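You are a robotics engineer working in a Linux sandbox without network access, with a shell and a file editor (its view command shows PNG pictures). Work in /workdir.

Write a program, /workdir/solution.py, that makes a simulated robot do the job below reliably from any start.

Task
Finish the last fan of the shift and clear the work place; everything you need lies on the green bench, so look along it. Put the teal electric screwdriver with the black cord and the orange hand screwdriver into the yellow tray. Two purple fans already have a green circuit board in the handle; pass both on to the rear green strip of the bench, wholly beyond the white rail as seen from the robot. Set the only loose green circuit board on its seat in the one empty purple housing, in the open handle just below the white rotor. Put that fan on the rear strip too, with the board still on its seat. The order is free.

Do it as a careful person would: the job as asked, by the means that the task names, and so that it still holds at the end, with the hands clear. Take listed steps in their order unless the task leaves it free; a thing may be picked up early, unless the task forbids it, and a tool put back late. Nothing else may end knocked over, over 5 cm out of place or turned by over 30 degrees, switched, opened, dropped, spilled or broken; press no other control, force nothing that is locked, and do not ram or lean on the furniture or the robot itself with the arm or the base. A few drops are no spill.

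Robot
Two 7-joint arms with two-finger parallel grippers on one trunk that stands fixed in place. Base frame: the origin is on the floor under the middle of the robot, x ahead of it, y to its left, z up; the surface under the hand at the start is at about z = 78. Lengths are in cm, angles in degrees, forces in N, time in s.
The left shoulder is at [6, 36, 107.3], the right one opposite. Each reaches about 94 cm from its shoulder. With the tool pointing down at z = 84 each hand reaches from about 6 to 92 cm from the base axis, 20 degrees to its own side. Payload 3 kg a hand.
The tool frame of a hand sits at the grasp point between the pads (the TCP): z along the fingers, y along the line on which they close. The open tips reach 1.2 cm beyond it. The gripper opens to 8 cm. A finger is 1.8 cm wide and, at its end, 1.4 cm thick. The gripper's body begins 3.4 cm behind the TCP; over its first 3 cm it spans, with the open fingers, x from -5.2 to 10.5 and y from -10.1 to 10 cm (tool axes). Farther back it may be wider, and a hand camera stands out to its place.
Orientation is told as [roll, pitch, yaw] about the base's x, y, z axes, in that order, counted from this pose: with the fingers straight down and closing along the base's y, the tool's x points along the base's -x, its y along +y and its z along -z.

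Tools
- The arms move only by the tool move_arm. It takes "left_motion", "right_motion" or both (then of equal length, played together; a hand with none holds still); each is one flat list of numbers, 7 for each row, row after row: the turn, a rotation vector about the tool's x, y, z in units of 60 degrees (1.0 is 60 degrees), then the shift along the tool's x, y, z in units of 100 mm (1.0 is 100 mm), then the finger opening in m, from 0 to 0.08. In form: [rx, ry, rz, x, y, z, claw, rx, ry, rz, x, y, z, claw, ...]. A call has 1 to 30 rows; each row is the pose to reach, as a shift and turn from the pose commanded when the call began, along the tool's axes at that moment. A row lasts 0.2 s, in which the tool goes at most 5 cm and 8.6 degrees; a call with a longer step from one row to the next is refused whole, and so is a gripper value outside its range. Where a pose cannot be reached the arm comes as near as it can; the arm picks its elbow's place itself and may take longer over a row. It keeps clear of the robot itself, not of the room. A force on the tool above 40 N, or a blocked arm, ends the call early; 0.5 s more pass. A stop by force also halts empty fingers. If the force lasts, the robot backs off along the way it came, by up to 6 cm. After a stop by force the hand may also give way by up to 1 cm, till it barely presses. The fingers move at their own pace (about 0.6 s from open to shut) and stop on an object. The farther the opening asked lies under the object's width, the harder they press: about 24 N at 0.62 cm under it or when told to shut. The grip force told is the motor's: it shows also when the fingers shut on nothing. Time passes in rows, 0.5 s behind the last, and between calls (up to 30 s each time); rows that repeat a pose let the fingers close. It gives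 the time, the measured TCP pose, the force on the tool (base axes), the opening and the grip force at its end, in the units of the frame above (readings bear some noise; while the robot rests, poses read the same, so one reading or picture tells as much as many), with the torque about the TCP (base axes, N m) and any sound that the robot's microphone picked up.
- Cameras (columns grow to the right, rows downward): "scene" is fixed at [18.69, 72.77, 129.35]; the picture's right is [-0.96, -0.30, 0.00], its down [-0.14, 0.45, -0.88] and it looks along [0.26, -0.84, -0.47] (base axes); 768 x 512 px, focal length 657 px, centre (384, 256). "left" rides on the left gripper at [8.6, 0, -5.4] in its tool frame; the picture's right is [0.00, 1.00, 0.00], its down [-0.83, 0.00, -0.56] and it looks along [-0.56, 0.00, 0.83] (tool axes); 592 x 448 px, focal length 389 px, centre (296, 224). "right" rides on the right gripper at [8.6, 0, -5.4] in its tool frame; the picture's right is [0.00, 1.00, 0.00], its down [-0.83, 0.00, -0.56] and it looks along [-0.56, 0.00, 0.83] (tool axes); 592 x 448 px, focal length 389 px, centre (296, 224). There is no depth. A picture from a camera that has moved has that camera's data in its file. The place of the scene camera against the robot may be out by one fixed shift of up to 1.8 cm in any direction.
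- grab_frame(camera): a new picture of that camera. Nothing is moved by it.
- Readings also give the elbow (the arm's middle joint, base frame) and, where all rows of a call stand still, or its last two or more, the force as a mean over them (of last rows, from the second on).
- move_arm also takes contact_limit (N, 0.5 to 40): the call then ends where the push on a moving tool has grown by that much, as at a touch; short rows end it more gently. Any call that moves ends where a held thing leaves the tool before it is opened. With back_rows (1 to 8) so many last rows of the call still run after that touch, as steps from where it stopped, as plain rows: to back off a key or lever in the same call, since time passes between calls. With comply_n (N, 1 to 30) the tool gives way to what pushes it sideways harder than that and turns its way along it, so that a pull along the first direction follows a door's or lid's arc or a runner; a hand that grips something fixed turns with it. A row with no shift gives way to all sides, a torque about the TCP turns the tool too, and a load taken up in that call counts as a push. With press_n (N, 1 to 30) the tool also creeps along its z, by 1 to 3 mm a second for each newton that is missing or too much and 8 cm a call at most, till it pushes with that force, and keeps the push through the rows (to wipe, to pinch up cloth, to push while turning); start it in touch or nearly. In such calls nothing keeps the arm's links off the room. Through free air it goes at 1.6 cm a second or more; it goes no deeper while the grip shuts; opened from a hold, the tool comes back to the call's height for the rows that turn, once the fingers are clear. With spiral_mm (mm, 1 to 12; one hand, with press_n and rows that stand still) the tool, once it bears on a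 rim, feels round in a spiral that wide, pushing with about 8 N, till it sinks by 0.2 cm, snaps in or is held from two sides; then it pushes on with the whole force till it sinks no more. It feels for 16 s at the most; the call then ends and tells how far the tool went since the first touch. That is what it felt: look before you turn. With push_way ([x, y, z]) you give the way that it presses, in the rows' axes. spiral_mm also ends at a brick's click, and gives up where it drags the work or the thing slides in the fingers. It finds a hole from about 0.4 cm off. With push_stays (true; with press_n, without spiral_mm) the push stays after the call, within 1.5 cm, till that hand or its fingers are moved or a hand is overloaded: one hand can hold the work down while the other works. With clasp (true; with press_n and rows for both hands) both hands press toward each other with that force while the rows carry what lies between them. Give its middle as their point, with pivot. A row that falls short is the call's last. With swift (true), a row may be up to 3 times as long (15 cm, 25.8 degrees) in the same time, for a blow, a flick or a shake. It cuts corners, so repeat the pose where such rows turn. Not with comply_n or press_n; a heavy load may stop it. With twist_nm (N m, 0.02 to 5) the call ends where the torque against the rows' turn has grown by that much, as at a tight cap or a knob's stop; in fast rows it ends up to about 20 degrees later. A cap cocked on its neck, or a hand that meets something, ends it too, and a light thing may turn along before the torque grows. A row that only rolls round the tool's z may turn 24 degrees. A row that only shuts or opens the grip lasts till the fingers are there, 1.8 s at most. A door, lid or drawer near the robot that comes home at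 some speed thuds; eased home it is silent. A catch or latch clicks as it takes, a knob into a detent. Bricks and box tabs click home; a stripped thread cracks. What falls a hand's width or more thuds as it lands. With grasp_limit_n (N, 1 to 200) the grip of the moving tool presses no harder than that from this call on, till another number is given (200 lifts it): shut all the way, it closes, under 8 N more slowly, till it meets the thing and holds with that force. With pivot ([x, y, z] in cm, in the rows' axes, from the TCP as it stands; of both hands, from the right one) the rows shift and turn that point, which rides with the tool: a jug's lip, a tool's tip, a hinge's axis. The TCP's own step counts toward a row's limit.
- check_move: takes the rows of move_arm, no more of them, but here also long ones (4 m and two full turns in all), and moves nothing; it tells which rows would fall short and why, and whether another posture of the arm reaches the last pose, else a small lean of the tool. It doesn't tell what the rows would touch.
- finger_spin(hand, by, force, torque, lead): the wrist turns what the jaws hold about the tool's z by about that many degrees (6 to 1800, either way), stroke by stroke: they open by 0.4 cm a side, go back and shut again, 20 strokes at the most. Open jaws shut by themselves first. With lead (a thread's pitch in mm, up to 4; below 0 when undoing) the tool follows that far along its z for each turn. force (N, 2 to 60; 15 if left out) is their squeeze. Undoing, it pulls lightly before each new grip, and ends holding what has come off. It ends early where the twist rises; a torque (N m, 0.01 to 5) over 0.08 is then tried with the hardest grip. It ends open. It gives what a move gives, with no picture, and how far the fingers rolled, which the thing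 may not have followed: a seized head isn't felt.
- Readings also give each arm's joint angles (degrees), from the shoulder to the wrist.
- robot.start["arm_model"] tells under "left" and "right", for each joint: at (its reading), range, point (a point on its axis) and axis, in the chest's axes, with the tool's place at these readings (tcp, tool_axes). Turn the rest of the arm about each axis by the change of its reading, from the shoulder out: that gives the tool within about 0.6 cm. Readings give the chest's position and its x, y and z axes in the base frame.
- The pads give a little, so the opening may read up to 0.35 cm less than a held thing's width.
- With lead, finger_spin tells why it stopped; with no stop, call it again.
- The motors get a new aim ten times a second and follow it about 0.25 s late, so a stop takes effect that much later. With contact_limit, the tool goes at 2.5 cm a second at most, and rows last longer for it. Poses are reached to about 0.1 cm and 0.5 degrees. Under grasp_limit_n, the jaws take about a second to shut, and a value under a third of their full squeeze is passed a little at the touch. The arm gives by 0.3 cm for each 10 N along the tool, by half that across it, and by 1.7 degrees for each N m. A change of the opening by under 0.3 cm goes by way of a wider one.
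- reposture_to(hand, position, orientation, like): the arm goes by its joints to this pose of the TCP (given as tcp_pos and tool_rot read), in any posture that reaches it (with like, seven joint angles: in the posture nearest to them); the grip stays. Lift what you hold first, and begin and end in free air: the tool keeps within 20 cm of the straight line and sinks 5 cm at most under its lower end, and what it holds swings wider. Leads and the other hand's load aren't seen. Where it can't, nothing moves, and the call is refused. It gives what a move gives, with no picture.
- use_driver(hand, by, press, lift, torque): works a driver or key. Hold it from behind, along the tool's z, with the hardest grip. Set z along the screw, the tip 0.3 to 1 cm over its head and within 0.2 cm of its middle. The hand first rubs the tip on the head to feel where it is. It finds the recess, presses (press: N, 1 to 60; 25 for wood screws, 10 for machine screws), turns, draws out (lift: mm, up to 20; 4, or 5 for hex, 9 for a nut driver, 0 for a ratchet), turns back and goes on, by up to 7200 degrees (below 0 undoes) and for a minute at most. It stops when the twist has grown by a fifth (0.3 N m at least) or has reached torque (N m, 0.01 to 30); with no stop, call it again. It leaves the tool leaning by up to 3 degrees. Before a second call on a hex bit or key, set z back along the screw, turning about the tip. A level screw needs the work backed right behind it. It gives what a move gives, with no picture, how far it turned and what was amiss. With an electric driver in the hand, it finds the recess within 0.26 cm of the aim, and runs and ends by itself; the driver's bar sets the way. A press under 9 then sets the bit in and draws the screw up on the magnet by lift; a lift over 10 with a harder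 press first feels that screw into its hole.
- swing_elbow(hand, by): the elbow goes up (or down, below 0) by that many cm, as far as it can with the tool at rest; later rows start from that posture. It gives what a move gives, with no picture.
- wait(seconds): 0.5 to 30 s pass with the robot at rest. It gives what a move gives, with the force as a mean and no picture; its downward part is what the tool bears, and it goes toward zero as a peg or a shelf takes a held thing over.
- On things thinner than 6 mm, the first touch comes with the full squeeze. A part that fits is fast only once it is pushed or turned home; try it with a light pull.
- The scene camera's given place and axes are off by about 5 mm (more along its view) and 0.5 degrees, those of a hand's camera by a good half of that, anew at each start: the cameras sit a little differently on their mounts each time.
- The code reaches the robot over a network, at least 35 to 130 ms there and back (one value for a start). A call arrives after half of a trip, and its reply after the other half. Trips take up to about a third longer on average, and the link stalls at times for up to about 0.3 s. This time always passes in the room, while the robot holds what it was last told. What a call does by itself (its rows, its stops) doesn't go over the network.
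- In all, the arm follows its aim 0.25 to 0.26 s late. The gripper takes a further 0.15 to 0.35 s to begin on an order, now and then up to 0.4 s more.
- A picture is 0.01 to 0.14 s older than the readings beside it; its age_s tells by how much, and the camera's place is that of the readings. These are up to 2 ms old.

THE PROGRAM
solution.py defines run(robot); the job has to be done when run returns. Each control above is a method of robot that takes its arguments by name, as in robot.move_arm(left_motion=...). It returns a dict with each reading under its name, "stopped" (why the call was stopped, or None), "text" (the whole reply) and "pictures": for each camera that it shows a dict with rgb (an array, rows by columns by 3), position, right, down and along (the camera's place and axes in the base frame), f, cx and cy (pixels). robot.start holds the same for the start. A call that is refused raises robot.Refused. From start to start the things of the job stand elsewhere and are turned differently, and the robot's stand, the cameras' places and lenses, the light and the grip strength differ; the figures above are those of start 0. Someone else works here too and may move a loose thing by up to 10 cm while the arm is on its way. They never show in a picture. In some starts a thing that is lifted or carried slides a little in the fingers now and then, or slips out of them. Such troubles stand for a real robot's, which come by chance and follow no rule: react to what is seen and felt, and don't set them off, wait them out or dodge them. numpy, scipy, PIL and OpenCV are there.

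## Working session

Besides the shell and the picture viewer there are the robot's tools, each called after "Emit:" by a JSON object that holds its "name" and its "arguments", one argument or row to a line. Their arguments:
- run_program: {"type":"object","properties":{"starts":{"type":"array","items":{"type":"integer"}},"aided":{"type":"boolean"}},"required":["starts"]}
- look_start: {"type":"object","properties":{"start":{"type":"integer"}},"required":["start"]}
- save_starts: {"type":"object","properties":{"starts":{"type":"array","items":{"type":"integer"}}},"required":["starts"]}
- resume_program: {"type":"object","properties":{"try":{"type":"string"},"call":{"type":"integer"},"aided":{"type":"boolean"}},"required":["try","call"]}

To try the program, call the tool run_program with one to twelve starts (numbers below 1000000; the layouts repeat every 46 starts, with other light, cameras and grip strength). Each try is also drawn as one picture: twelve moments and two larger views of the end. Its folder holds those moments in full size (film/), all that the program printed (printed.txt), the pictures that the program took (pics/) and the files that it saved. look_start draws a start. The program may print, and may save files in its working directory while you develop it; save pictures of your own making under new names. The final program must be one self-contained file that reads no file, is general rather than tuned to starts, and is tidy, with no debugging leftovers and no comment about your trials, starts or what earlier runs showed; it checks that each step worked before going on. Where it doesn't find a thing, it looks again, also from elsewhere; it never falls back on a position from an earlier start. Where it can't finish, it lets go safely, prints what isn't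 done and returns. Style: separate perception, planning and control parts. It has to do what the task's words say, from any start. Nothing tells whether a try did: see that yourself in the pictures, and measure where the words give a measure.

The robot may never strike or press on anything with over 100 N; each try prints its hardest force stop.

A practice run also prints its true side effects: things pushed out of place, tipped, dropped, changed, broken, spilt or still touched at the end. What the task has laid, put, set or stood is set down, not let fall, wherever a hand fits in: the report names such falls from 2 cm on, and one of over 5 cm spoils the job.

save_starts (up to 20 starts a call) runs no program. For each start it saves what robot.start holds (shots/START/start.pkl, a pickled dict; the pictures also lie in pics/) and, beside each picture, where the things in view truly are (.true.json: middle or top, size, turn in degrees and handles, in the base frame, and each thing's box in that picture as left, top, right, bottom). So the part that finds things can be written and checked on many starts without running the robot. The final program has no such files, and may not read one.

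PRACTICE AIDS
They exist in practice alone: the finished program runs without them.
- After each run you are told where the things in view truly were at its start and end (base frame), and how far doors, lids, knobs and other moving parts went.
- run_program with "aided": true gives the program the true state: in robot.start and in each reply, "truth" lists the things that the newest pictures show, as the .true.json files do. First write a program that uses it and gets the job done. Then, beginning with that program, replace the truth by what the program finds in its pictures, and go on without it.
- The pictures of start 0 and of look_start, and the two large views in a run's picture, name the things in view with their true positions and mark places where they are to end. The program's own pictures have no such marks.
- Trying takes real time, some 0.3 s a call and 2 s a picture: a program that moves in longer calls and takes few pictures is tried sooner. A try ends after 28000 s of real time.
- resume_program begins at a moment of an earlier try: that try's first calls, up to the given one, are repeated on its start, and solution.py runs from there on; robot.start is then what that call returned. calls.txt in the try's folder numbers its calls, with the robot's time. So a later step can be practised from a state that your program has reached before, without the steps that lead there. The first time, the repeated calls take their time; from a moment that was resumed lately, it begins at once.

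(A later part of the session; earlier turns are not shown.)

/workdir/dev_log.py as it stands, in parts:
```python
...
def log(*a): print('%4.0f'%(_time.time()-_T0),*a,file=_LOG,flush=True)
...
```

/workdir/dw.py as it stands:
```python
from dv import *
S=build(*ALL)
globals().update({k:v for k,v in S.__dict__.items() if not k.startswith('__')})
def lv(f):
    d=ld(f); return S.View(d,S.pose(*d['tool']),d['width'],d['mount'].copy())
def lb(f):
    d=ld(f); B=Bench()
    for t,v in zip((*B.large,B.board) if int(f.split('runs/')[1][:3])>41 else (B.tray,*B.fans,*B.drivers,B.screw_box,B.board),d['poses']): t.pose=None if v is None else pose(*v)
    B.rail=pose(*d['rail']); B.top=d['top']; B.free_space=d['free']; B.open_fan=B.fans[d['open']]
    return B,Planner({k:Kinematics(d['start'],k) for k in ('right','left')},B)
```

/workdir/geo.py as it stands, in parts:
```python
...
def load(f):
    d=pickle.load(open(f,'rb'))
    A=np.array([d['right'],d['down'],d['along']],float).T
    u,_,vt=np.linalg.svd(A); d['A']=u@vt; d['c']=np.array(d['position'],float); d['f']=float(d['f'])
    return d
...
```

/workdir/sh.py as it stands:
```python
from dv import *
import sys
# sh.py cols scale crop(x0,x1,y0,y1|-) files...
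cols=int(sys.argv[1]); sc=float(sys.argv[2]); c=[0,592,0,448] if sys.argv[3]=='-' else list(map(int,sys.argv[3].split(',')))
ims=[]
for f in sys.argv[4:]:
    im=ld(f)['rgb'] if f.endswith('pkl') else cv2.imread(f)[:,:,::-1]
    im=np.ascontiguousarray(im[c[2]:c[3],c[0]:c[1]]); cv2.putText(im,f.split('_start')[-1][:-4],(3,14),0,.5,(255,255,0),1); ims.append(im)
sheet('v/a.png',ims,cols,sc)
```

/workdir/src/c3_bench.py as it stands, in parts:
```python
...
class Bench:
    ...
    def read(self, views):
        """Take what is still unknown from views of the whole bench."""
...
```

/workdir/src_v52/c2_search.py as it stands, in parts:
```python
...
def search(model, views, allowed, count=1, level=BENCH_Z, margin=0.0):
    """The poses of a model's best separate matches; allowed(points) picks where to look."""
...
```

View /workdir/v/b.png

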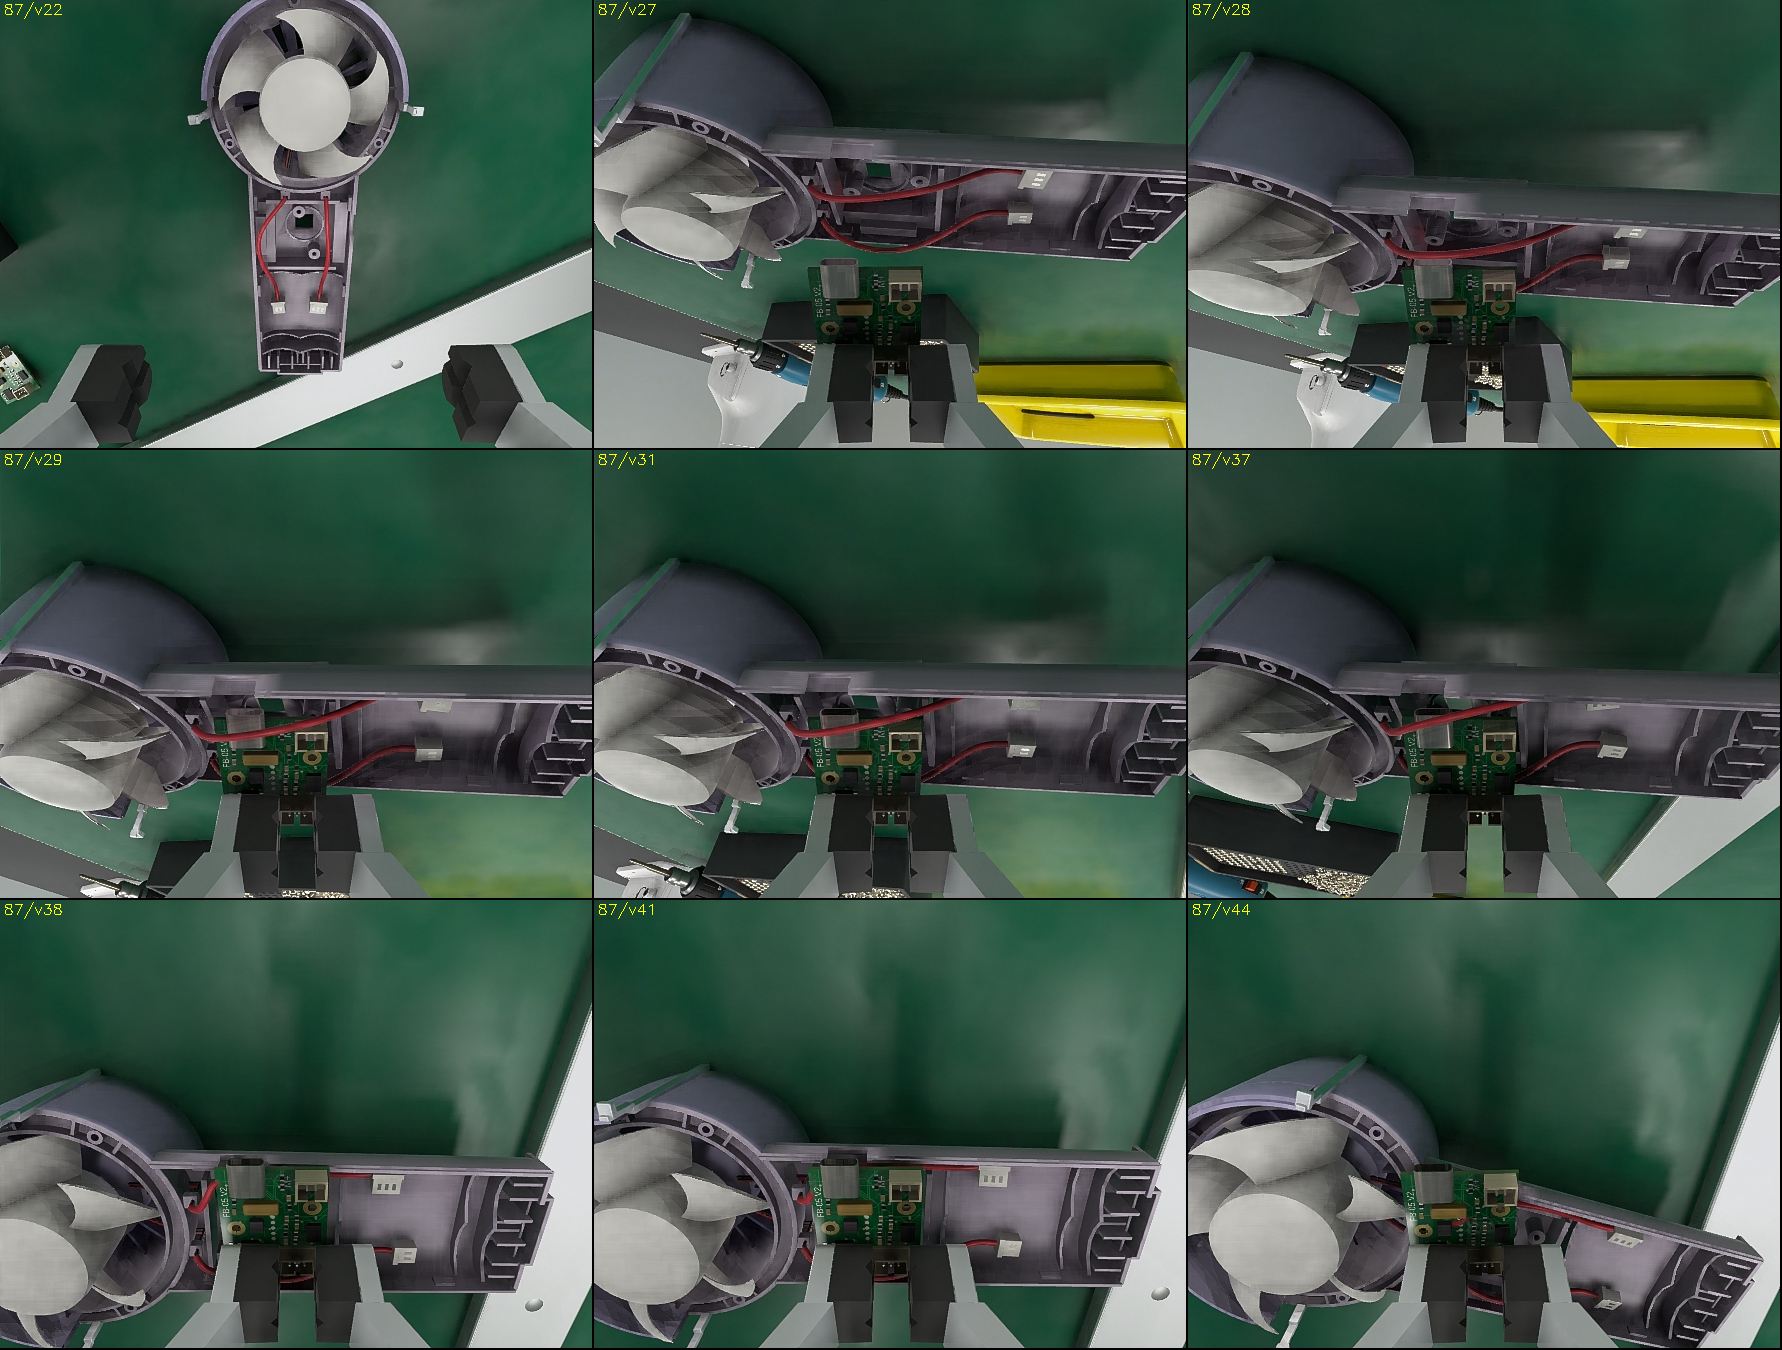

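View /workdir/v/a.png

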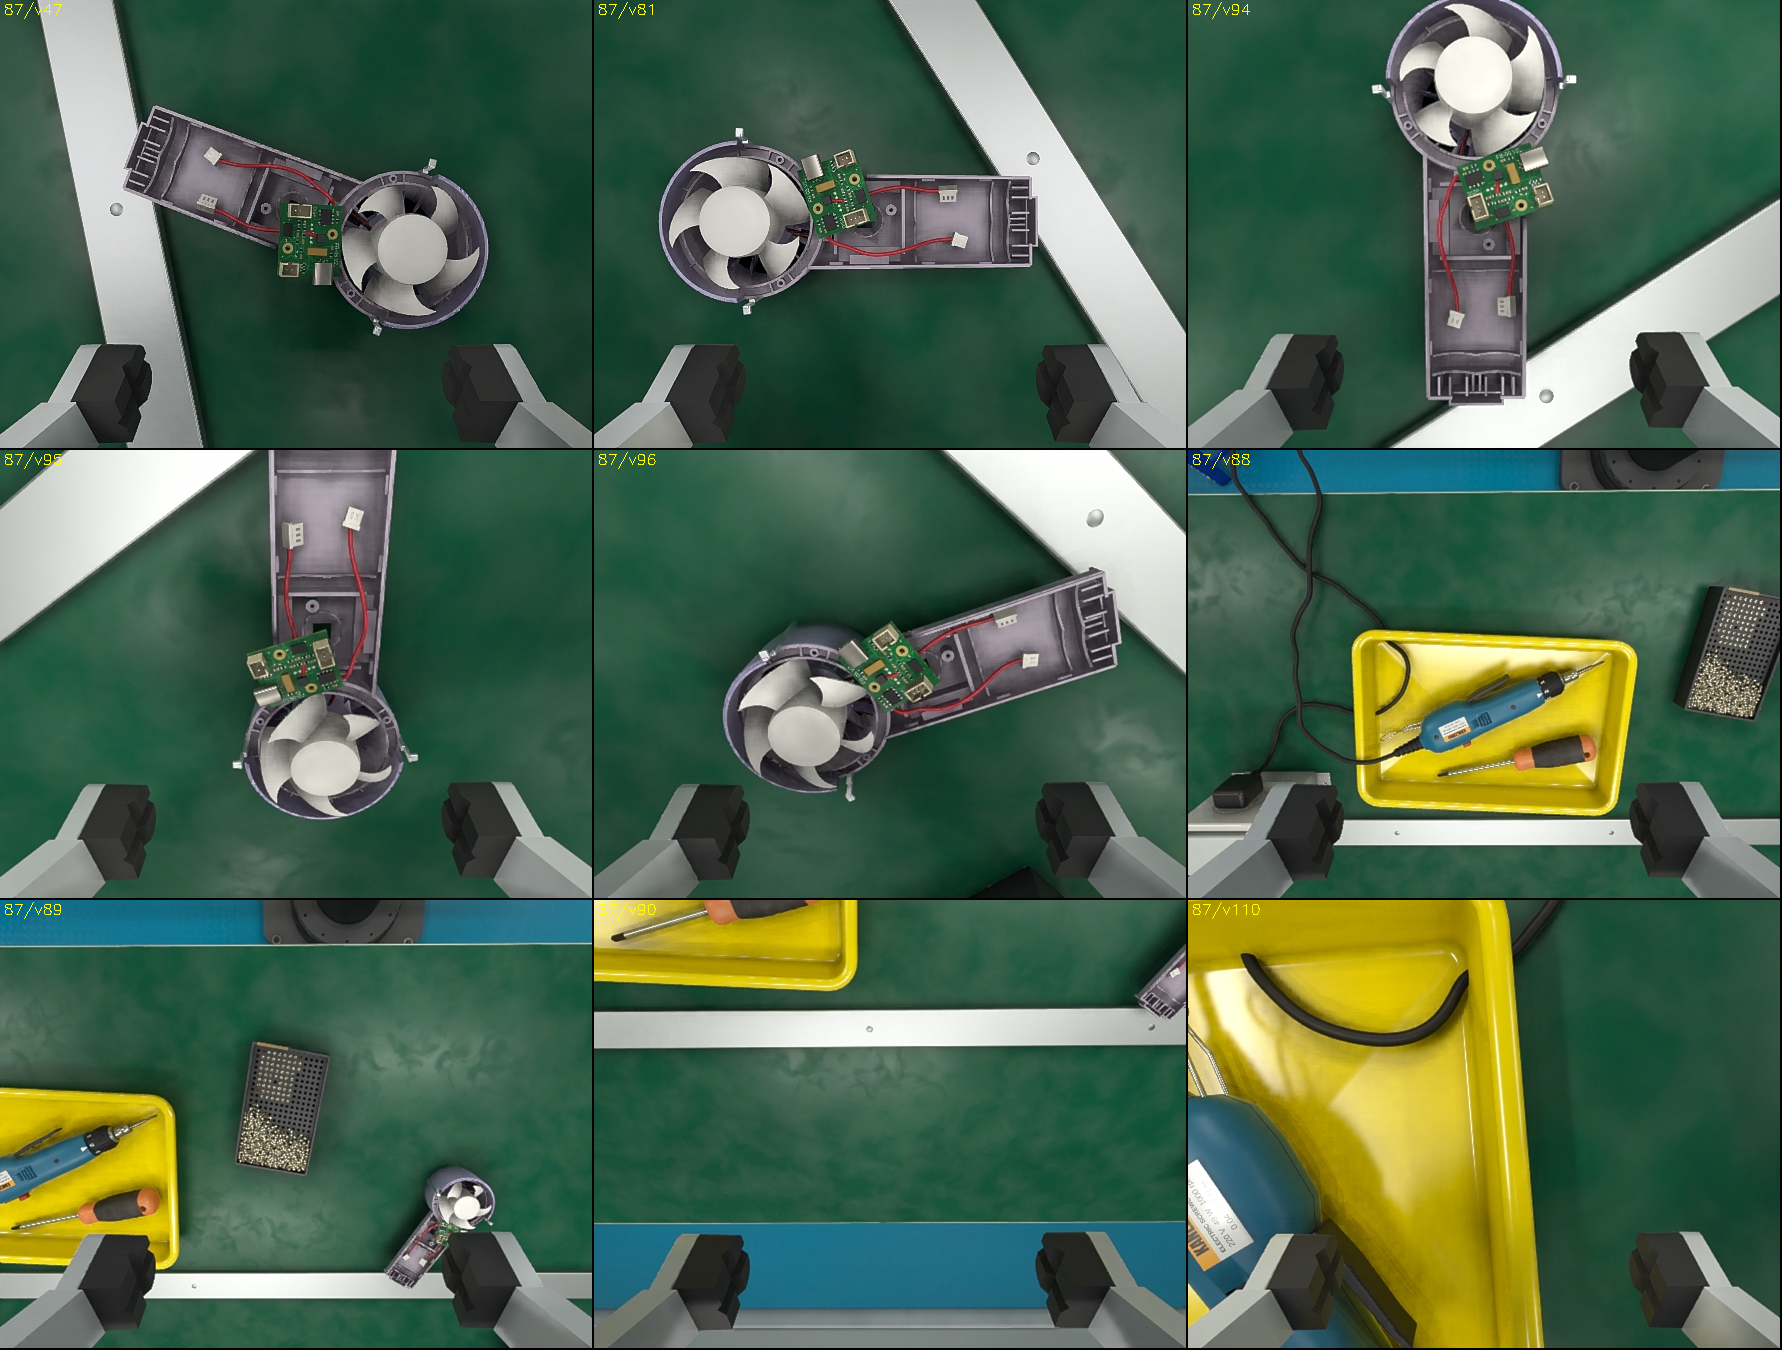

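```bash
cd /workdir; cat > t88.py <<'E'
import glob,re
for d in sorted(glob.glob('runs/04[4-9]_*')+glob.glob('runs/05*')):
    try: L=open(d+'/log.txt').read().splitlines()
    except: continue
    out=[];last=None
    for l in L:
        if '> seat_board' in l: out.append('|'+l.split()[-2][0]+l.split()[-1][0]+':')
        elif ' sight v' in l: last=l
        elif 'lead_crosses' in l and out:
            v=re.search(r'v(\d+)',l).group(1)
            if last and f'v{v} ' in last:
                m=re.search(r'corner \((\S+) (\S+) (\S+)\|(\S+) (\S+) (\S+)\)',last)
                out.append(('T' if 'True' in l else 'F')+f'({m.group(1)},{m.group(3)},{float(m.group(5)):.0f})')
        elif ' seated ' in l and out: out.append('s' if 'True' in l else 'n')
    print(d[5:], ' '.join(out)[:230])
E
python t88.py
```

```text
044_start113 |rF: T(1.54,3.12,20) n s s s s
044_start118 |rF: T(1.35,3.10,20) n n s s s s s
044_start187 |rF: T(1.33,3.18,20) n s s s s
044_start191 |lF: T(1.49,3.19,20) n s s
044_start196 |rF: T(1.36,2.94,22) n s s
044_start67 |lF: T(1.30,3.14,20) n |lT: n |lT: n |lT: n |lT: n |lT: n n n
044_start74 |lF: T(1.49,3.34,19) s s s s s
044_start75 |lF: n |lT: n n n n n n n n n n n n s s
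044_start76 |rF: |rF: |rF: |rF: |rF: |rF: |rF: |rF: |rF: |rF: |rF: |rF: |rF: |rF: |rF: |rF: |rF: |rF: |rF: |rF: |rF: |rF: |rF: |rF: |rF: |rF: |rF:
044_start77 |rF: T(0.89,3.06,20) n n |lT: n s s s s
045_start67 
046_start72 
047_start67 |rT: n n n n |rF: n n |rF: n n |rF:
048_start72 |lT: n n |lT: n n |lT: n n |lT: n n |lT:
049_start67 |rT: n |rT: n n n n n n |rT: n s s s s
050_start72 |lT: n |lT: n |lT: n |lT: n |lT:
051_start140 |lF: T(1.43,3.15,20) s s s s s
051_start145 |lF: F(1.44,3.16,20) T(1.31,3.02,20) s s s s s
051_start149 |rF: T(1.11,3.16,20) s s s s s
051_start153 |rF: T(1.43,3.18,20) n s s s s s
051_start156 |lF: F(1.50,3.12,20) T(1.01,3.02,21) n n n s s s s s
051_start160 |lF: T(1.37,3.25,19) s s s s s
051_start165 |rF: T(1.31,3.13,19) n n n n n n |rT: s s
051_start169 |rF: T(1.31,3.13,20) n n s s s s s
051_start67 |rF: T(1.45,3.08,20) s s s s s
051_start76 |rF: F(1.34,3.11,20) T(1.15,3.05,20) n s s s s
052_start231 |rF: T(1.37,3.13,18) n n s s s s s
052_start234 |rF: T(1.38,3.13,20) n s s
052_start236 |rF: T(1.37,3.17,18) s s s s s
052_start239 |rF: T(1.19,3.07,20) s s s s s
052_start242 |rF: F(1.43,3.09,19) F(1.35,3.05,20) F(0.93,3.20,20) n s s s s s
052_start244 |lF: T(1.39,3.12,20) n n n n n n s s
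052_start247 |rF: T(1.45,3.16,20) n s s s s
052_start250 |rF: F(1.30,3.15,20) T(1.20,3.04,20) s s s s s
052_start253 |lF: T(1.42,3.15,19) s s s s s
052_start254 |rF: T(1.48,3.01,21) s s s s s
052_start256 |rF: T(1.34,3.12,20) s s s s s
052_start258 |lF: T(1.41,2.99,20) n s s s s
054_start35 |rF:
055_start163 |rF: F(1.50,3.13,20) F(1.28,3.04,20) F(1.55,3.14,20) n s s s s s
055_start32 |rF: |rF: F(1.45,3.10,20) T(1.40,3.10,20) n s s s s
055_start35 |rF: F(1.49,3.14,20) T(1.23,3.03,20) s s s s s s s
055_start38 |lF: T(1.45,3.07,21) s s s s s
055_start79 |rF: F(1.38,3.11,19) T(1.40,3.08,18) n n n n |rT: n n |rF: n |rF: n n |rF: n |rF: n n n |rF: n |rF: n n |rF: n n |rF: n |rF: n |rF: n
055_start80 |rF: T(1.44,3.20,19) n s s s s
055_start82 |rF: |rF: T(1.34,3.09,20) s s s s s
055_start85 |rF: T(1.38,3.14,19) s s s s s
055_start87 |lF: F(0.65,3.18,20) F(0.73,3.01,20) F(0.80,3.21,20) n n n n n n |lF: n |lF: n |lF: F(1.12,3.16,20) F(1.31,3.00,20) F(1.35,3.15,20) n n n n |rF: F(0.19,3.17,20) F(0.46,3.03,20) F(0.54,3.11,20) n n n n |rF: F(1.26,3.10,20) F(1.27,3
055_start89 |rF: T(1.45,3.10,21) s s s s s
```

```bash
cd /workdir; R=runs/055_start79; python sh.py 4 1.3 120,470,120,420 $R/v24.pkl $R/v31.pkl $R/v32.pkl $R/v33.pkl $R/v34.pkl $R/v35.pkl $R/v36.pkl $R/v40.pkl $R/v49.pkl $R/v53.pkl $R/v54.pkl $R/v55.pkl; grep -n "BEHIND_SOCKET\|UNDER_MOTOR_LEAD\|^SEAT\|SOCKET_GRIPS =" -A1 src/b_models.py
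```

```text
221:SOCKET_GRIPS = either_way(pose(-1.1, -0.6, 0.28, pitch=-6.0) @ pose(0, 0, TIP_LENGTH), 1.5, 0.9, 8.0)
222-BOARD = Model(
--
261:UNDER_MOTOR_LEAD = np.linspace((0.0, 0.6, 0.4), (1.7, 0.6, 0.4), 30)
262:BEHIND_SOCKET = np.linspace((0.0, -0.95, 0.525), (1.4, -0.95, 0.525), 30)
263:SEAT = pose(0.169, -0.76, 3.165)
264-
```

View /workdir/v/a.png

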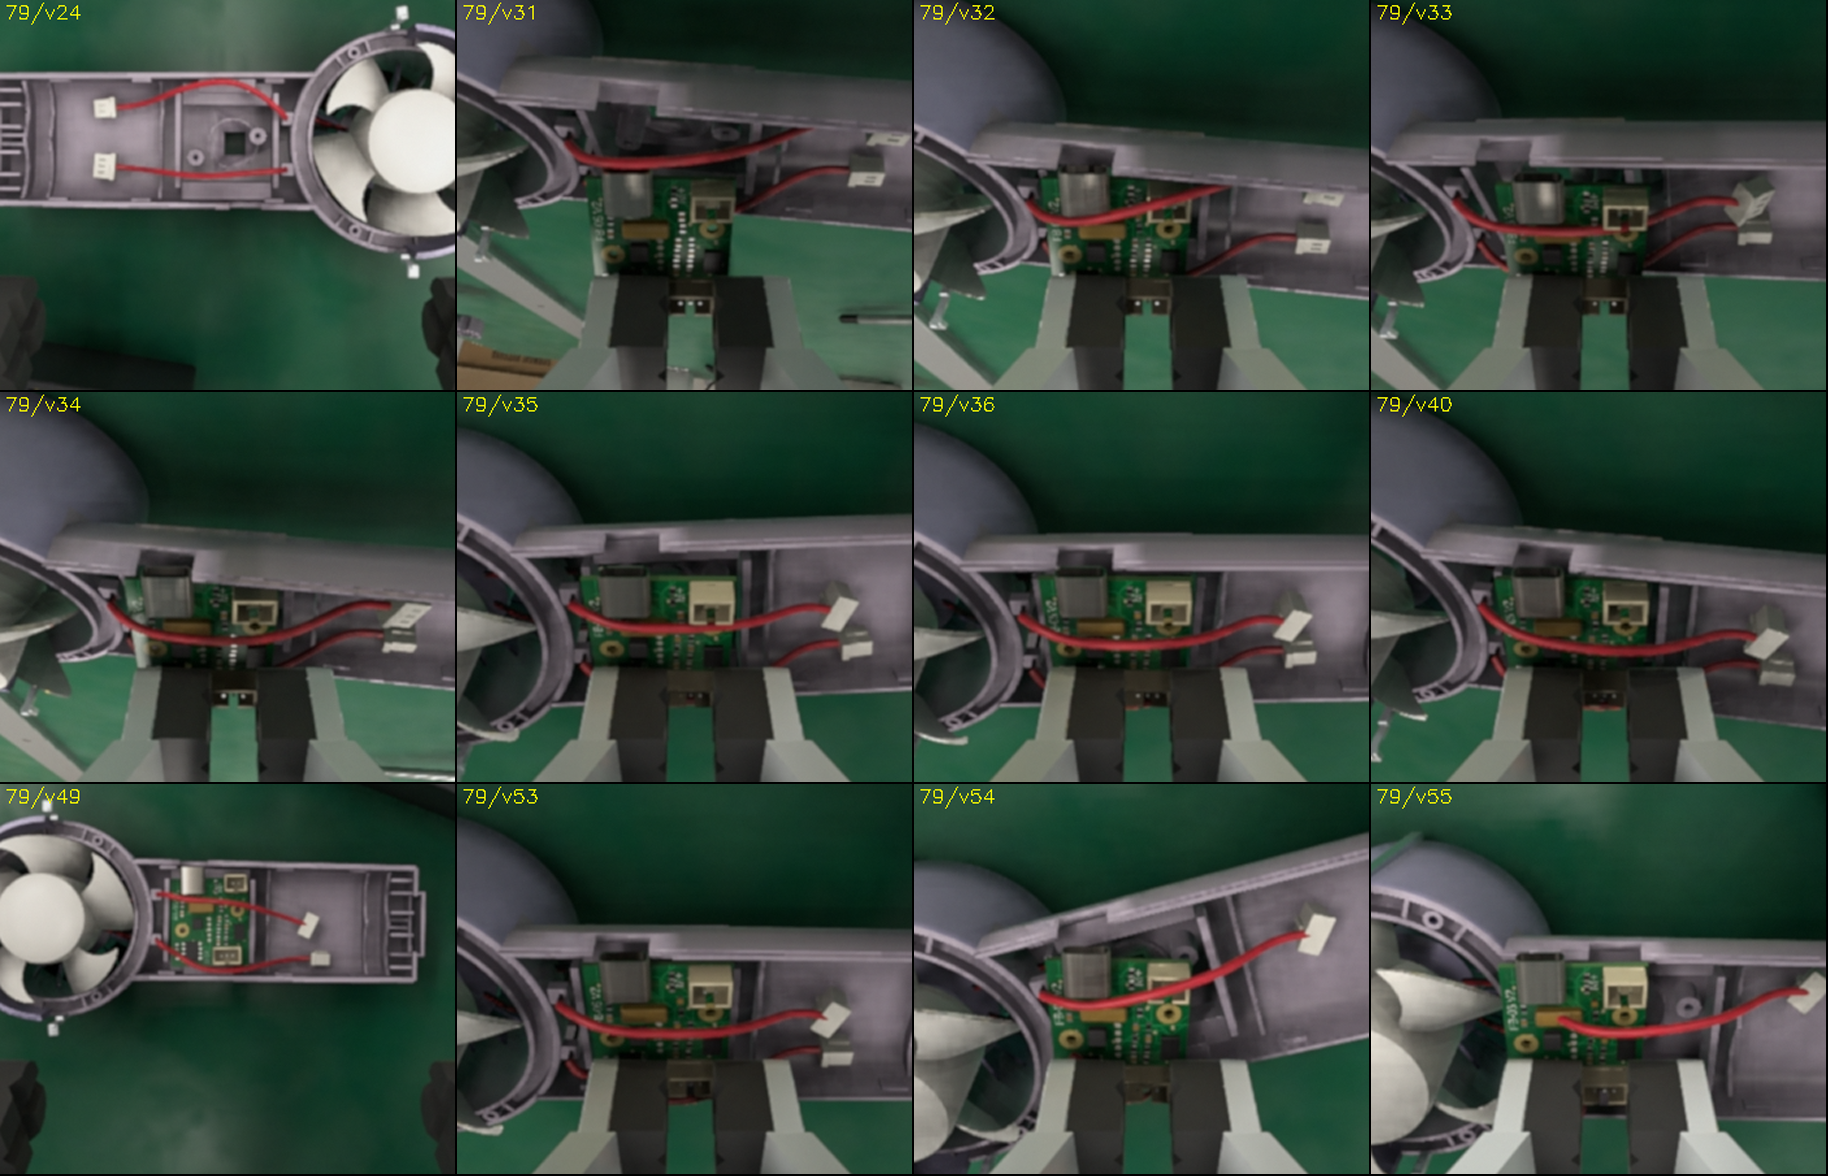

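```bash
cd /workdir; cat dev_seat.py; awk 'NR>60 && NR<150' runs/055_start87/calls.txt | cut -c1-70 | awk 'NR%3==0'; cat > t89.py <<'E'
import glob,re
for d in sorted(glob.glob('runs/04[4-9]_*')+glob.glob('runs/05*')):
    try: L=open(d+'/log.txt').read().splitlines()
    except: continue
    out=[]
    for l in L:
        if '> seat_board' in l: out.append('|'+l.split()[-1][0])
        m=re.search(r'sight v(\d+) corner \((\S+) (\S+) (\S+)\|(\S+) .* fan \((\S+) (\S+) (\S+)\|(\S+)',l)
        if m:
            v,cx,cy,cz,cyaw,x,y,z,t=map(float,m.groups())
            if abs(cyaw)>6 or cy>-1.8: out.append(f'v{v:.0f}({cx},{cy},{cyaw})')
    print(d[5:], ' '.join(out)[:200])
E
python t89.py | grep v
```

```text
_ch=Job.chores
Job.chores=lambda job:{k:v for k,v in _ch(job).items() if k.startswith('board')}
Job.ROUNDS=1; Job.TRIES=6

_sv=Job.survey
def _survey(job):
    _sv(job); b=job.bench
    front=[f for f in b.fans if b.past_rail(f.discs).min()<1]
    if len(front)==1: b.open_fan=front[0]
    return True
Job.survey=_survey
_fd=Job.find
def _find(job,th,side=None):
    if th is job.bench.board and len(job.done)==1:
        th.pose=None; raise Impasse('skip')
    return _fd(job,th,side)
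Job.find=_find
63 179.5 s move_arm
66 185.2 s grab_frame
69 195.1 s move_arm
72 202.3 s move_arm
75 208.7 s move_arm
78 218.1 s move_arm
81 222.0 s grab_frame
84 231.1 s move_arm
87 235.6 s grab_frame
90 242.2 s move_arm
93 245.5 s move_arm
96 250.0 s move_arm
99 254.6 s move_arm
102 268.3 s move_arm
105 270.5 s grab_frame
108 273.2 s grab_frame
111 276.4 s move_arm
114 279.6 s move_arm
117 282.9 s move_arm
120 285.6 s move_arm
123 288.4 s move_arm
126 290.6 s grab_frame
129 294.8 s move_arm
132 298.3 s move_arm
135 300.4 s grab_frame
138 304.1 s move_arm
141 306.8 s move_arm
144 310.1 s move_arm
147 313.4 s move_arm
044_start67 |F v32(1.39,-1.65,-1.1) |T |T |T |T |T
047_start67 |T v48(1.66,-2.41,-7.5) v51(1.63,-1.02,-7.2) v52(2.46,-0.88,7.3) v53(1.82,-1.09,-3.1) |F |F |F
051_start156 |F v33(0.91,-1.54,-12.4)
051_start165 |F |T v60(2.2,-1.75,4.9)
055_start32 |F |F v40(1.04,-1.83,-6.3)
055_start79 |F v33(1.02,-2.69,-6.4) |T v54(0.75,-1.99,-18.0) v55(2.14,-0.81,-0.2) v56(2.69,-0.05,17.9) v57(2.56,-0.04,18.8) v58(2.66,0.02,19.8) v59(2.63,-0.38,10.7) |F |F |F |F |F |F |F |F |F |F
055_start87 |F v42(2.14,-1.57,-3.1) v44(3.06,-0.25,16.9) |F |F |F v200(0.56,-2.22,-6.1) v201(0.37,-2.05,-9.7) v203(0.16,-2.13,-13.8) v204(0.47,-2.02,-10.0) v209(1.12,-2.51,-6.1) v210(0.91,-2.4,-12.8) v211(1.1,-2.
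```

```bash
cd /workdir; python - <<'E'
from dw import *
import json,glob
B,P=lb('runs/055_start87/b67.pkl')
im=np.dstack([(B.free_space>0)*200,(B.top>0)*120,np.zeros_like(B.top)]).astype(np.uint8)
im=cv2.resize(im[::-1,::-1],None,fx=4,fy=4,interpolation=0)
sc=cv2.imread('runs/055_start87/pics/000_scene.png')
f=sorted(glob.glob('runs/055_start87/film/*'))
print(f)
e=cv2.resize(cv2.imread(f[-1]),(768,512))
out=np.zeros((512+400,1536,3),np.uint8); out[:512,:768]=sc; out[:512,768:]=e; out[512:,:720]=im
cv2.imwrite('v/a.png',out)
seen={}
for f in glob.glob('shots/0/pics/*.true.json')+glob.glob('shots/1/pics/*.true.json'):
    d=json.load(open(f))
    for t in (d if isinstance(d,list) else d.get('things',[])):
        seen[t.get('name')]=t
for k,t in seen.items(): print(str(t)[:200])
E
```

```text
['runs/055_start87/film/00_0s.png', 'runs/055_start87/film/01_81s.png', 'runs/055_start87/film/02_143s.png', 'runs/055_start87/film/03_268s.png', 'runs/055_start87/film/04_433s.png', 'runs/055_start87/film/05_671s.png', 'runs/055_start87/film/06_977s.png', 'runs/055_start87/film/07_1211s.png', 'runs/055_start87/film/08_1499s.png', 'runs/055_start87/film/09_1944s.png', 'runs/055_start87/film/10_2393s.png', 'runs/055_start87/film/11_2797s.png']
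{'name': 'electric screwdriver', 'centre': [29.7, -26.0, 79.9], 'size': [5.2, 3.8, 22.6], 'yaw': 7.0, 'tilt': 90, 'foot_top_z': [78.0, 81.8]}
{'name': 'yellow tray', 'centre': [50.8, -39.7, 80.0], 'size': [22.0, 32.0, 4.0], 'yaw': -91.0, 'tilt': 0, 'foot_top_z': [78.0, 82.0]}
{'name': 'hand screwdriver', 'centre': [28.2, 21.5, 79.5], 'size': [20.4, 3.4, 3.1], 'yaw': -91.0, 'tilt': 0, 'foot_top_z': [78.0, 81.1], 'handles': [[28.3, 27.1, 79.5]]}
{'name': 'right finished fan housing', 'centre': [63.0, 18.7, 81.3], 'size': [7.8, 16.7, 5.0], 'yaw': -93.0, 'tilt': 0, 'foot_top_z': [78.8, 83.8], 'box': [260, 171, 341, 327]}
{'name': 'rear bench strip', 'top': [84.0, 1.0, 78.0], 'size': [170.0, 26.0], 'yaw': -90.0}
{'name': 'left finished fan housing', 'centre': [63.0, 28.0, 81.3], 'size': [7.8, 16.7, 5.0], 'yaw': -96.0, 'tilt': 0, 'foot_top_z': [78.8, 83.8], 'box': [352, 171, 454, 327]}
{'name': 'circuit board', 'centre': [43.3, 8.2, 78.4], 'size': [3.5, 2.8, 0.9], 'yaw': -77.0, 'tilt': 12, 'foot_top_z': [77.6, 79.3], 'box': [134, 0, 190, 37]}
{'name': 'current fan board seat', 'top': [42.7, -0.5, 80.8], 'size': [3.8, 2.9], 'yaw': 83.0}
{'name': 'current fan housing', 'centre': [42.0, -0.8, 80.5], 'size': [7.8, 16.7, 5.0], 'yaw': 83.0, 'tilt': 0, 'foot_top_z': [78.0, 83.0], 'box': [0, 0, 68, 123]}
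{'name': 'display lead', 'centre': [61.3, 18.0, 82.4], 'corners': [[64.1, 17.8, 82.5], [58.6, 18.7, 81.6], [58.6, 18.7, 81.6], [64.1, 17.8, 82.5]], 'top_z': 82.9, 'box': [292, 216, 303, 270]}
{'name': 'motor lead', 'centre': [62.2, 20.5, 82.6], 'corners': [[64.2, 19.4, 82.5], [60.5, 21.5, 82.0], [60.5, 21.5, 82.0], [64.2, 19.4, 82.5]], 'top_z': 83.0, 'box': [309, 233, 336, 271]}
{'name': 'wide display plug', 'centre': [60.3, 25.6, 81.5], 'size': [0.5, 0.8, 0.7], 'yaw': -96.0, 'tilt': 3, 'foot_top_z': [81.1, 81.8], 'box': [376, 224, 384, 235]}
{'name': 'fitted circuit board', 'centre': [62.3, 18.5, 82.1], 'size': [3.5, 2.8, 0.9], 'yaw': -93.0, 'tilt': 0, 'foot_top_z': [81.6, 82.5], 'box': [281, 237, 321, 263]}
{'name': 'narrow motor plug', 'centre': [60.6, 21.5, 81.5], 'size': [0.5, 0.6, 0.7], 'yaw': -93.0, 'tilt': 5, 'foot_top_z': [81.1, 81.8], 'box': [331, 227, 338, 237]}
{'name': 'screw tray', 'centre': [43.2, -14.9, 79.5], 'size': [8.8, 14.5, 3.0], 'yaw': -100.0, 'tilt': 0, 'foot_top_z': [78.0, 81.0]}
```

View /workdir/v/a.png

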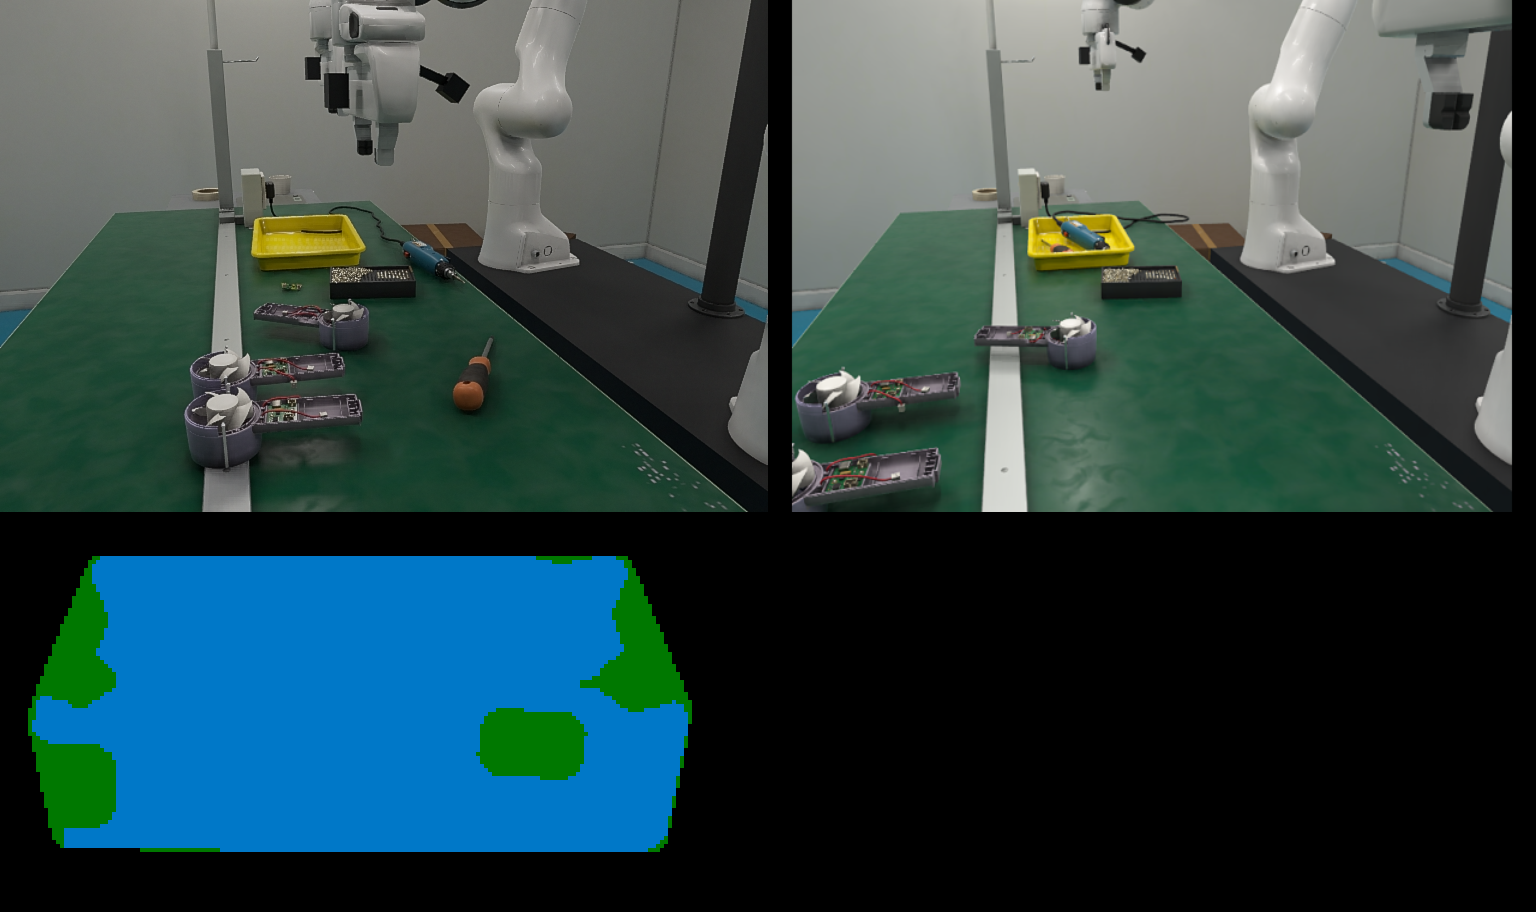

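```bash
cd /workdir; python sh.py 3 3.2 170,360,215,365 runs/055_start87/v28.pkl runs/055_start87/v29.pkl runs/055_start87/v34.pkl runs/055_start79/v31.pkl runs/055_start79/v32.pkl runs/055_start87/v32.pkl; grep -h "sight\|lead_cr" runs/052_start242/log.txt runs/044_start77/log.txt runs/051_start156/log.txt | cut -c1-170 | grep -v " 0.0 -0.0 0.0) F 9" | awk '{print}' | grep -B3 lead_cr | head -40
```

```text
 509    sight v30 corner (0.16 -1.97 5.46|0.3 30.7 8.7) hold (-1.21 -0.61 1.42|179.5 7.0 0.1) fan (0.05 0.01 0.05|0.4 -0.0 0.0) F 0.8
 518    sight v31 corner (0.17 -1.98 3.89|0.0 30.1 8.1) hold (-1.21 -0.62 1.43|179.5 7.2 0.1) fan (-0.01 0.01 0.00|0.0 -0.0 0.0) F 0.9
 540    sight v32 corner (1.43 -2.08 3.09|-1.2 19.0 7.8) hold (-1.23 -0.61 1.43|179.4 6.2 0.0) fan (0.17 0.00 0.00|1.2 -0.0 0.0) F 0.7
 540    lead_crosses v32  => False
 561    sight v33 corner (1.20 -1.99 3.01|-2.5 21.0 8.0) hold (-1.25 -0.62 1.42|179.5 7.2 -0.0) fan (0.15 -0.10 0.01|2.8 -0.0 0.0) F 0.8
 567    sight v34 corner (1.35 -2.10 3.05|-1.1 20.1 7.6) hold (-1.26 -0.61 1.42|179.5 7.1 -0.0) fan (0.15 -0.01 -0.01|0.7 -0.0 0.0) F 0.8
 567    lead_crosses v34  => False
 591    sight v35 corner (1.21 -2.08 3.11|-2.2 20.0 7.7) hold (-1.26 -0.62 1.42|179.7 7.2 -0.1) fan (0.26 0.02 0.01|1.9 -0.0 0.0) F 0.9
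 596    sight v36 corner (1.24 -2.16 3.24|-1.7 19.4 8.1) hold (-1.27 -0.62 1.39|179.5 7.0 -0.2) fan (0.25 0.04 0.01|2.0 -0.0 0.0) F 1.1
 603    sight v37 corner (0.93 -2.21 3.20|-2.9 20.2 7.9) hold (-1.28 -0.62 1.40|179.5 7.0 -0.3) fan (0.40 0.04 -0.02|3.1 -0.0 0.0) F 0.7
 603    lead_crosses v37  => False
--
 460    sight v32 corner (0.84 -2.17 3.12|-4.2 20.6 7.9) hold (-1.24 -0.61 1.42|-179.6 6.2 0.9) fan (0.52 0.07 0.03|4.1 -0.0 0.0) F 1.1
 465    sight v33 corner (0.75 -2.18 3.12|-4.0 20.2 8.3) hold (-1.24 -0.60 1.42|-179.8 6.4 1.1) fan (0.58 0.09 -0.02|4.4 -0.0 0.0) F 1.0
 471    sight v34 corner (0.89 -2.13 3.06|-3.8 19.6 8.3) hold (-1.23 -0.59 1.43|-179.4 5.9 1.5) fan (0.46 0.05 0.02|3.6 -0.0 0.0) F 0.5
 471    lead_crosses v34  => True
--
 533    sight v38 corner (1.79 -2.06 3.59|-1.8 0.1 -0.7) hold (-1.24 -0.63 1.42|179.9 5.9 -0.1) fan (0.02 -0.12 -0.03|1.7 -0.0 0.0) F 0.7
 542    sight v39 corner (1.69 -2.07 3.64|-1.7 0.3 -1.4) hold (-1.24 -0.61 1.44|179.9 5.9 0.2) fan (0.09 -0.03 -0.02|1.8 -0.0 0.0) F 1.2
 548    sight v40 corner (1.87 -2.11 3.56|-1.2 -0.2 -0.1) hold (-1.24 -0.61 1.42|179.9 5.9 0.0) fan (-0.06 -0.05 0.01|1.4 -0.0 0.0) F 0.7
 612    lead_crosses v48  => True
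--
 361    sight v30 corner (0.11 -2.01 5.41|-0.1 28.9 8.9) hold (-1.12 -0.58 1.56|179.9 5.0 1.0) fan (0.05 -0.02 0.03|0.2 -0.0 0.0) F 0.3
 367    sight v31 corner (0.13 -2.06 3.73|-0.2 30.3 8.2) hold (-1.12 -0.60 1.55|-179.9 5.0 1.2) fan (0.02 0.04 0.01|-0.0 -0.0 0.0) F 1.0
 380    sight v32 corner (1.50 -2.06 3.12|-0.1 19.6 7.9) hold (-1.12 -0.58 1.54|179.8 4.5 1.0) fan (0.05 -0.04 -0.01|0.5 -0.0 0.0) F 1.2
 380    lead_crosses v32  => False
 409    sight v33 corner (0.91 -1.54 3.11|-12.4 18.6 8.7) hold (-1.11 -0.57 1.53|179.9 3.7 1.4) fan (0.25 -0.77 -0.02|12.0 -0.0 0.0) F 0.5
 419    sight v34 corner (1.15 -1.83 3.10|-0.5 19.1 7.6) hold (-1.08 -0.57 1.54|179.3 3.0 0.8) fan (0.30 -0.27 0.04|1.1 -0.0 0.0) F 0.2
 426    sight v35 corner (1.01 -1.89 3.02|-3.8 20.9 8.1) hold (-1.04 -0.58 1.57|179.6 3.5 1.2) fan (0.25 -0.15 0.00|3.5 -0.0 0.0) F 1.2
 426    lead_crosses v35  => True
```

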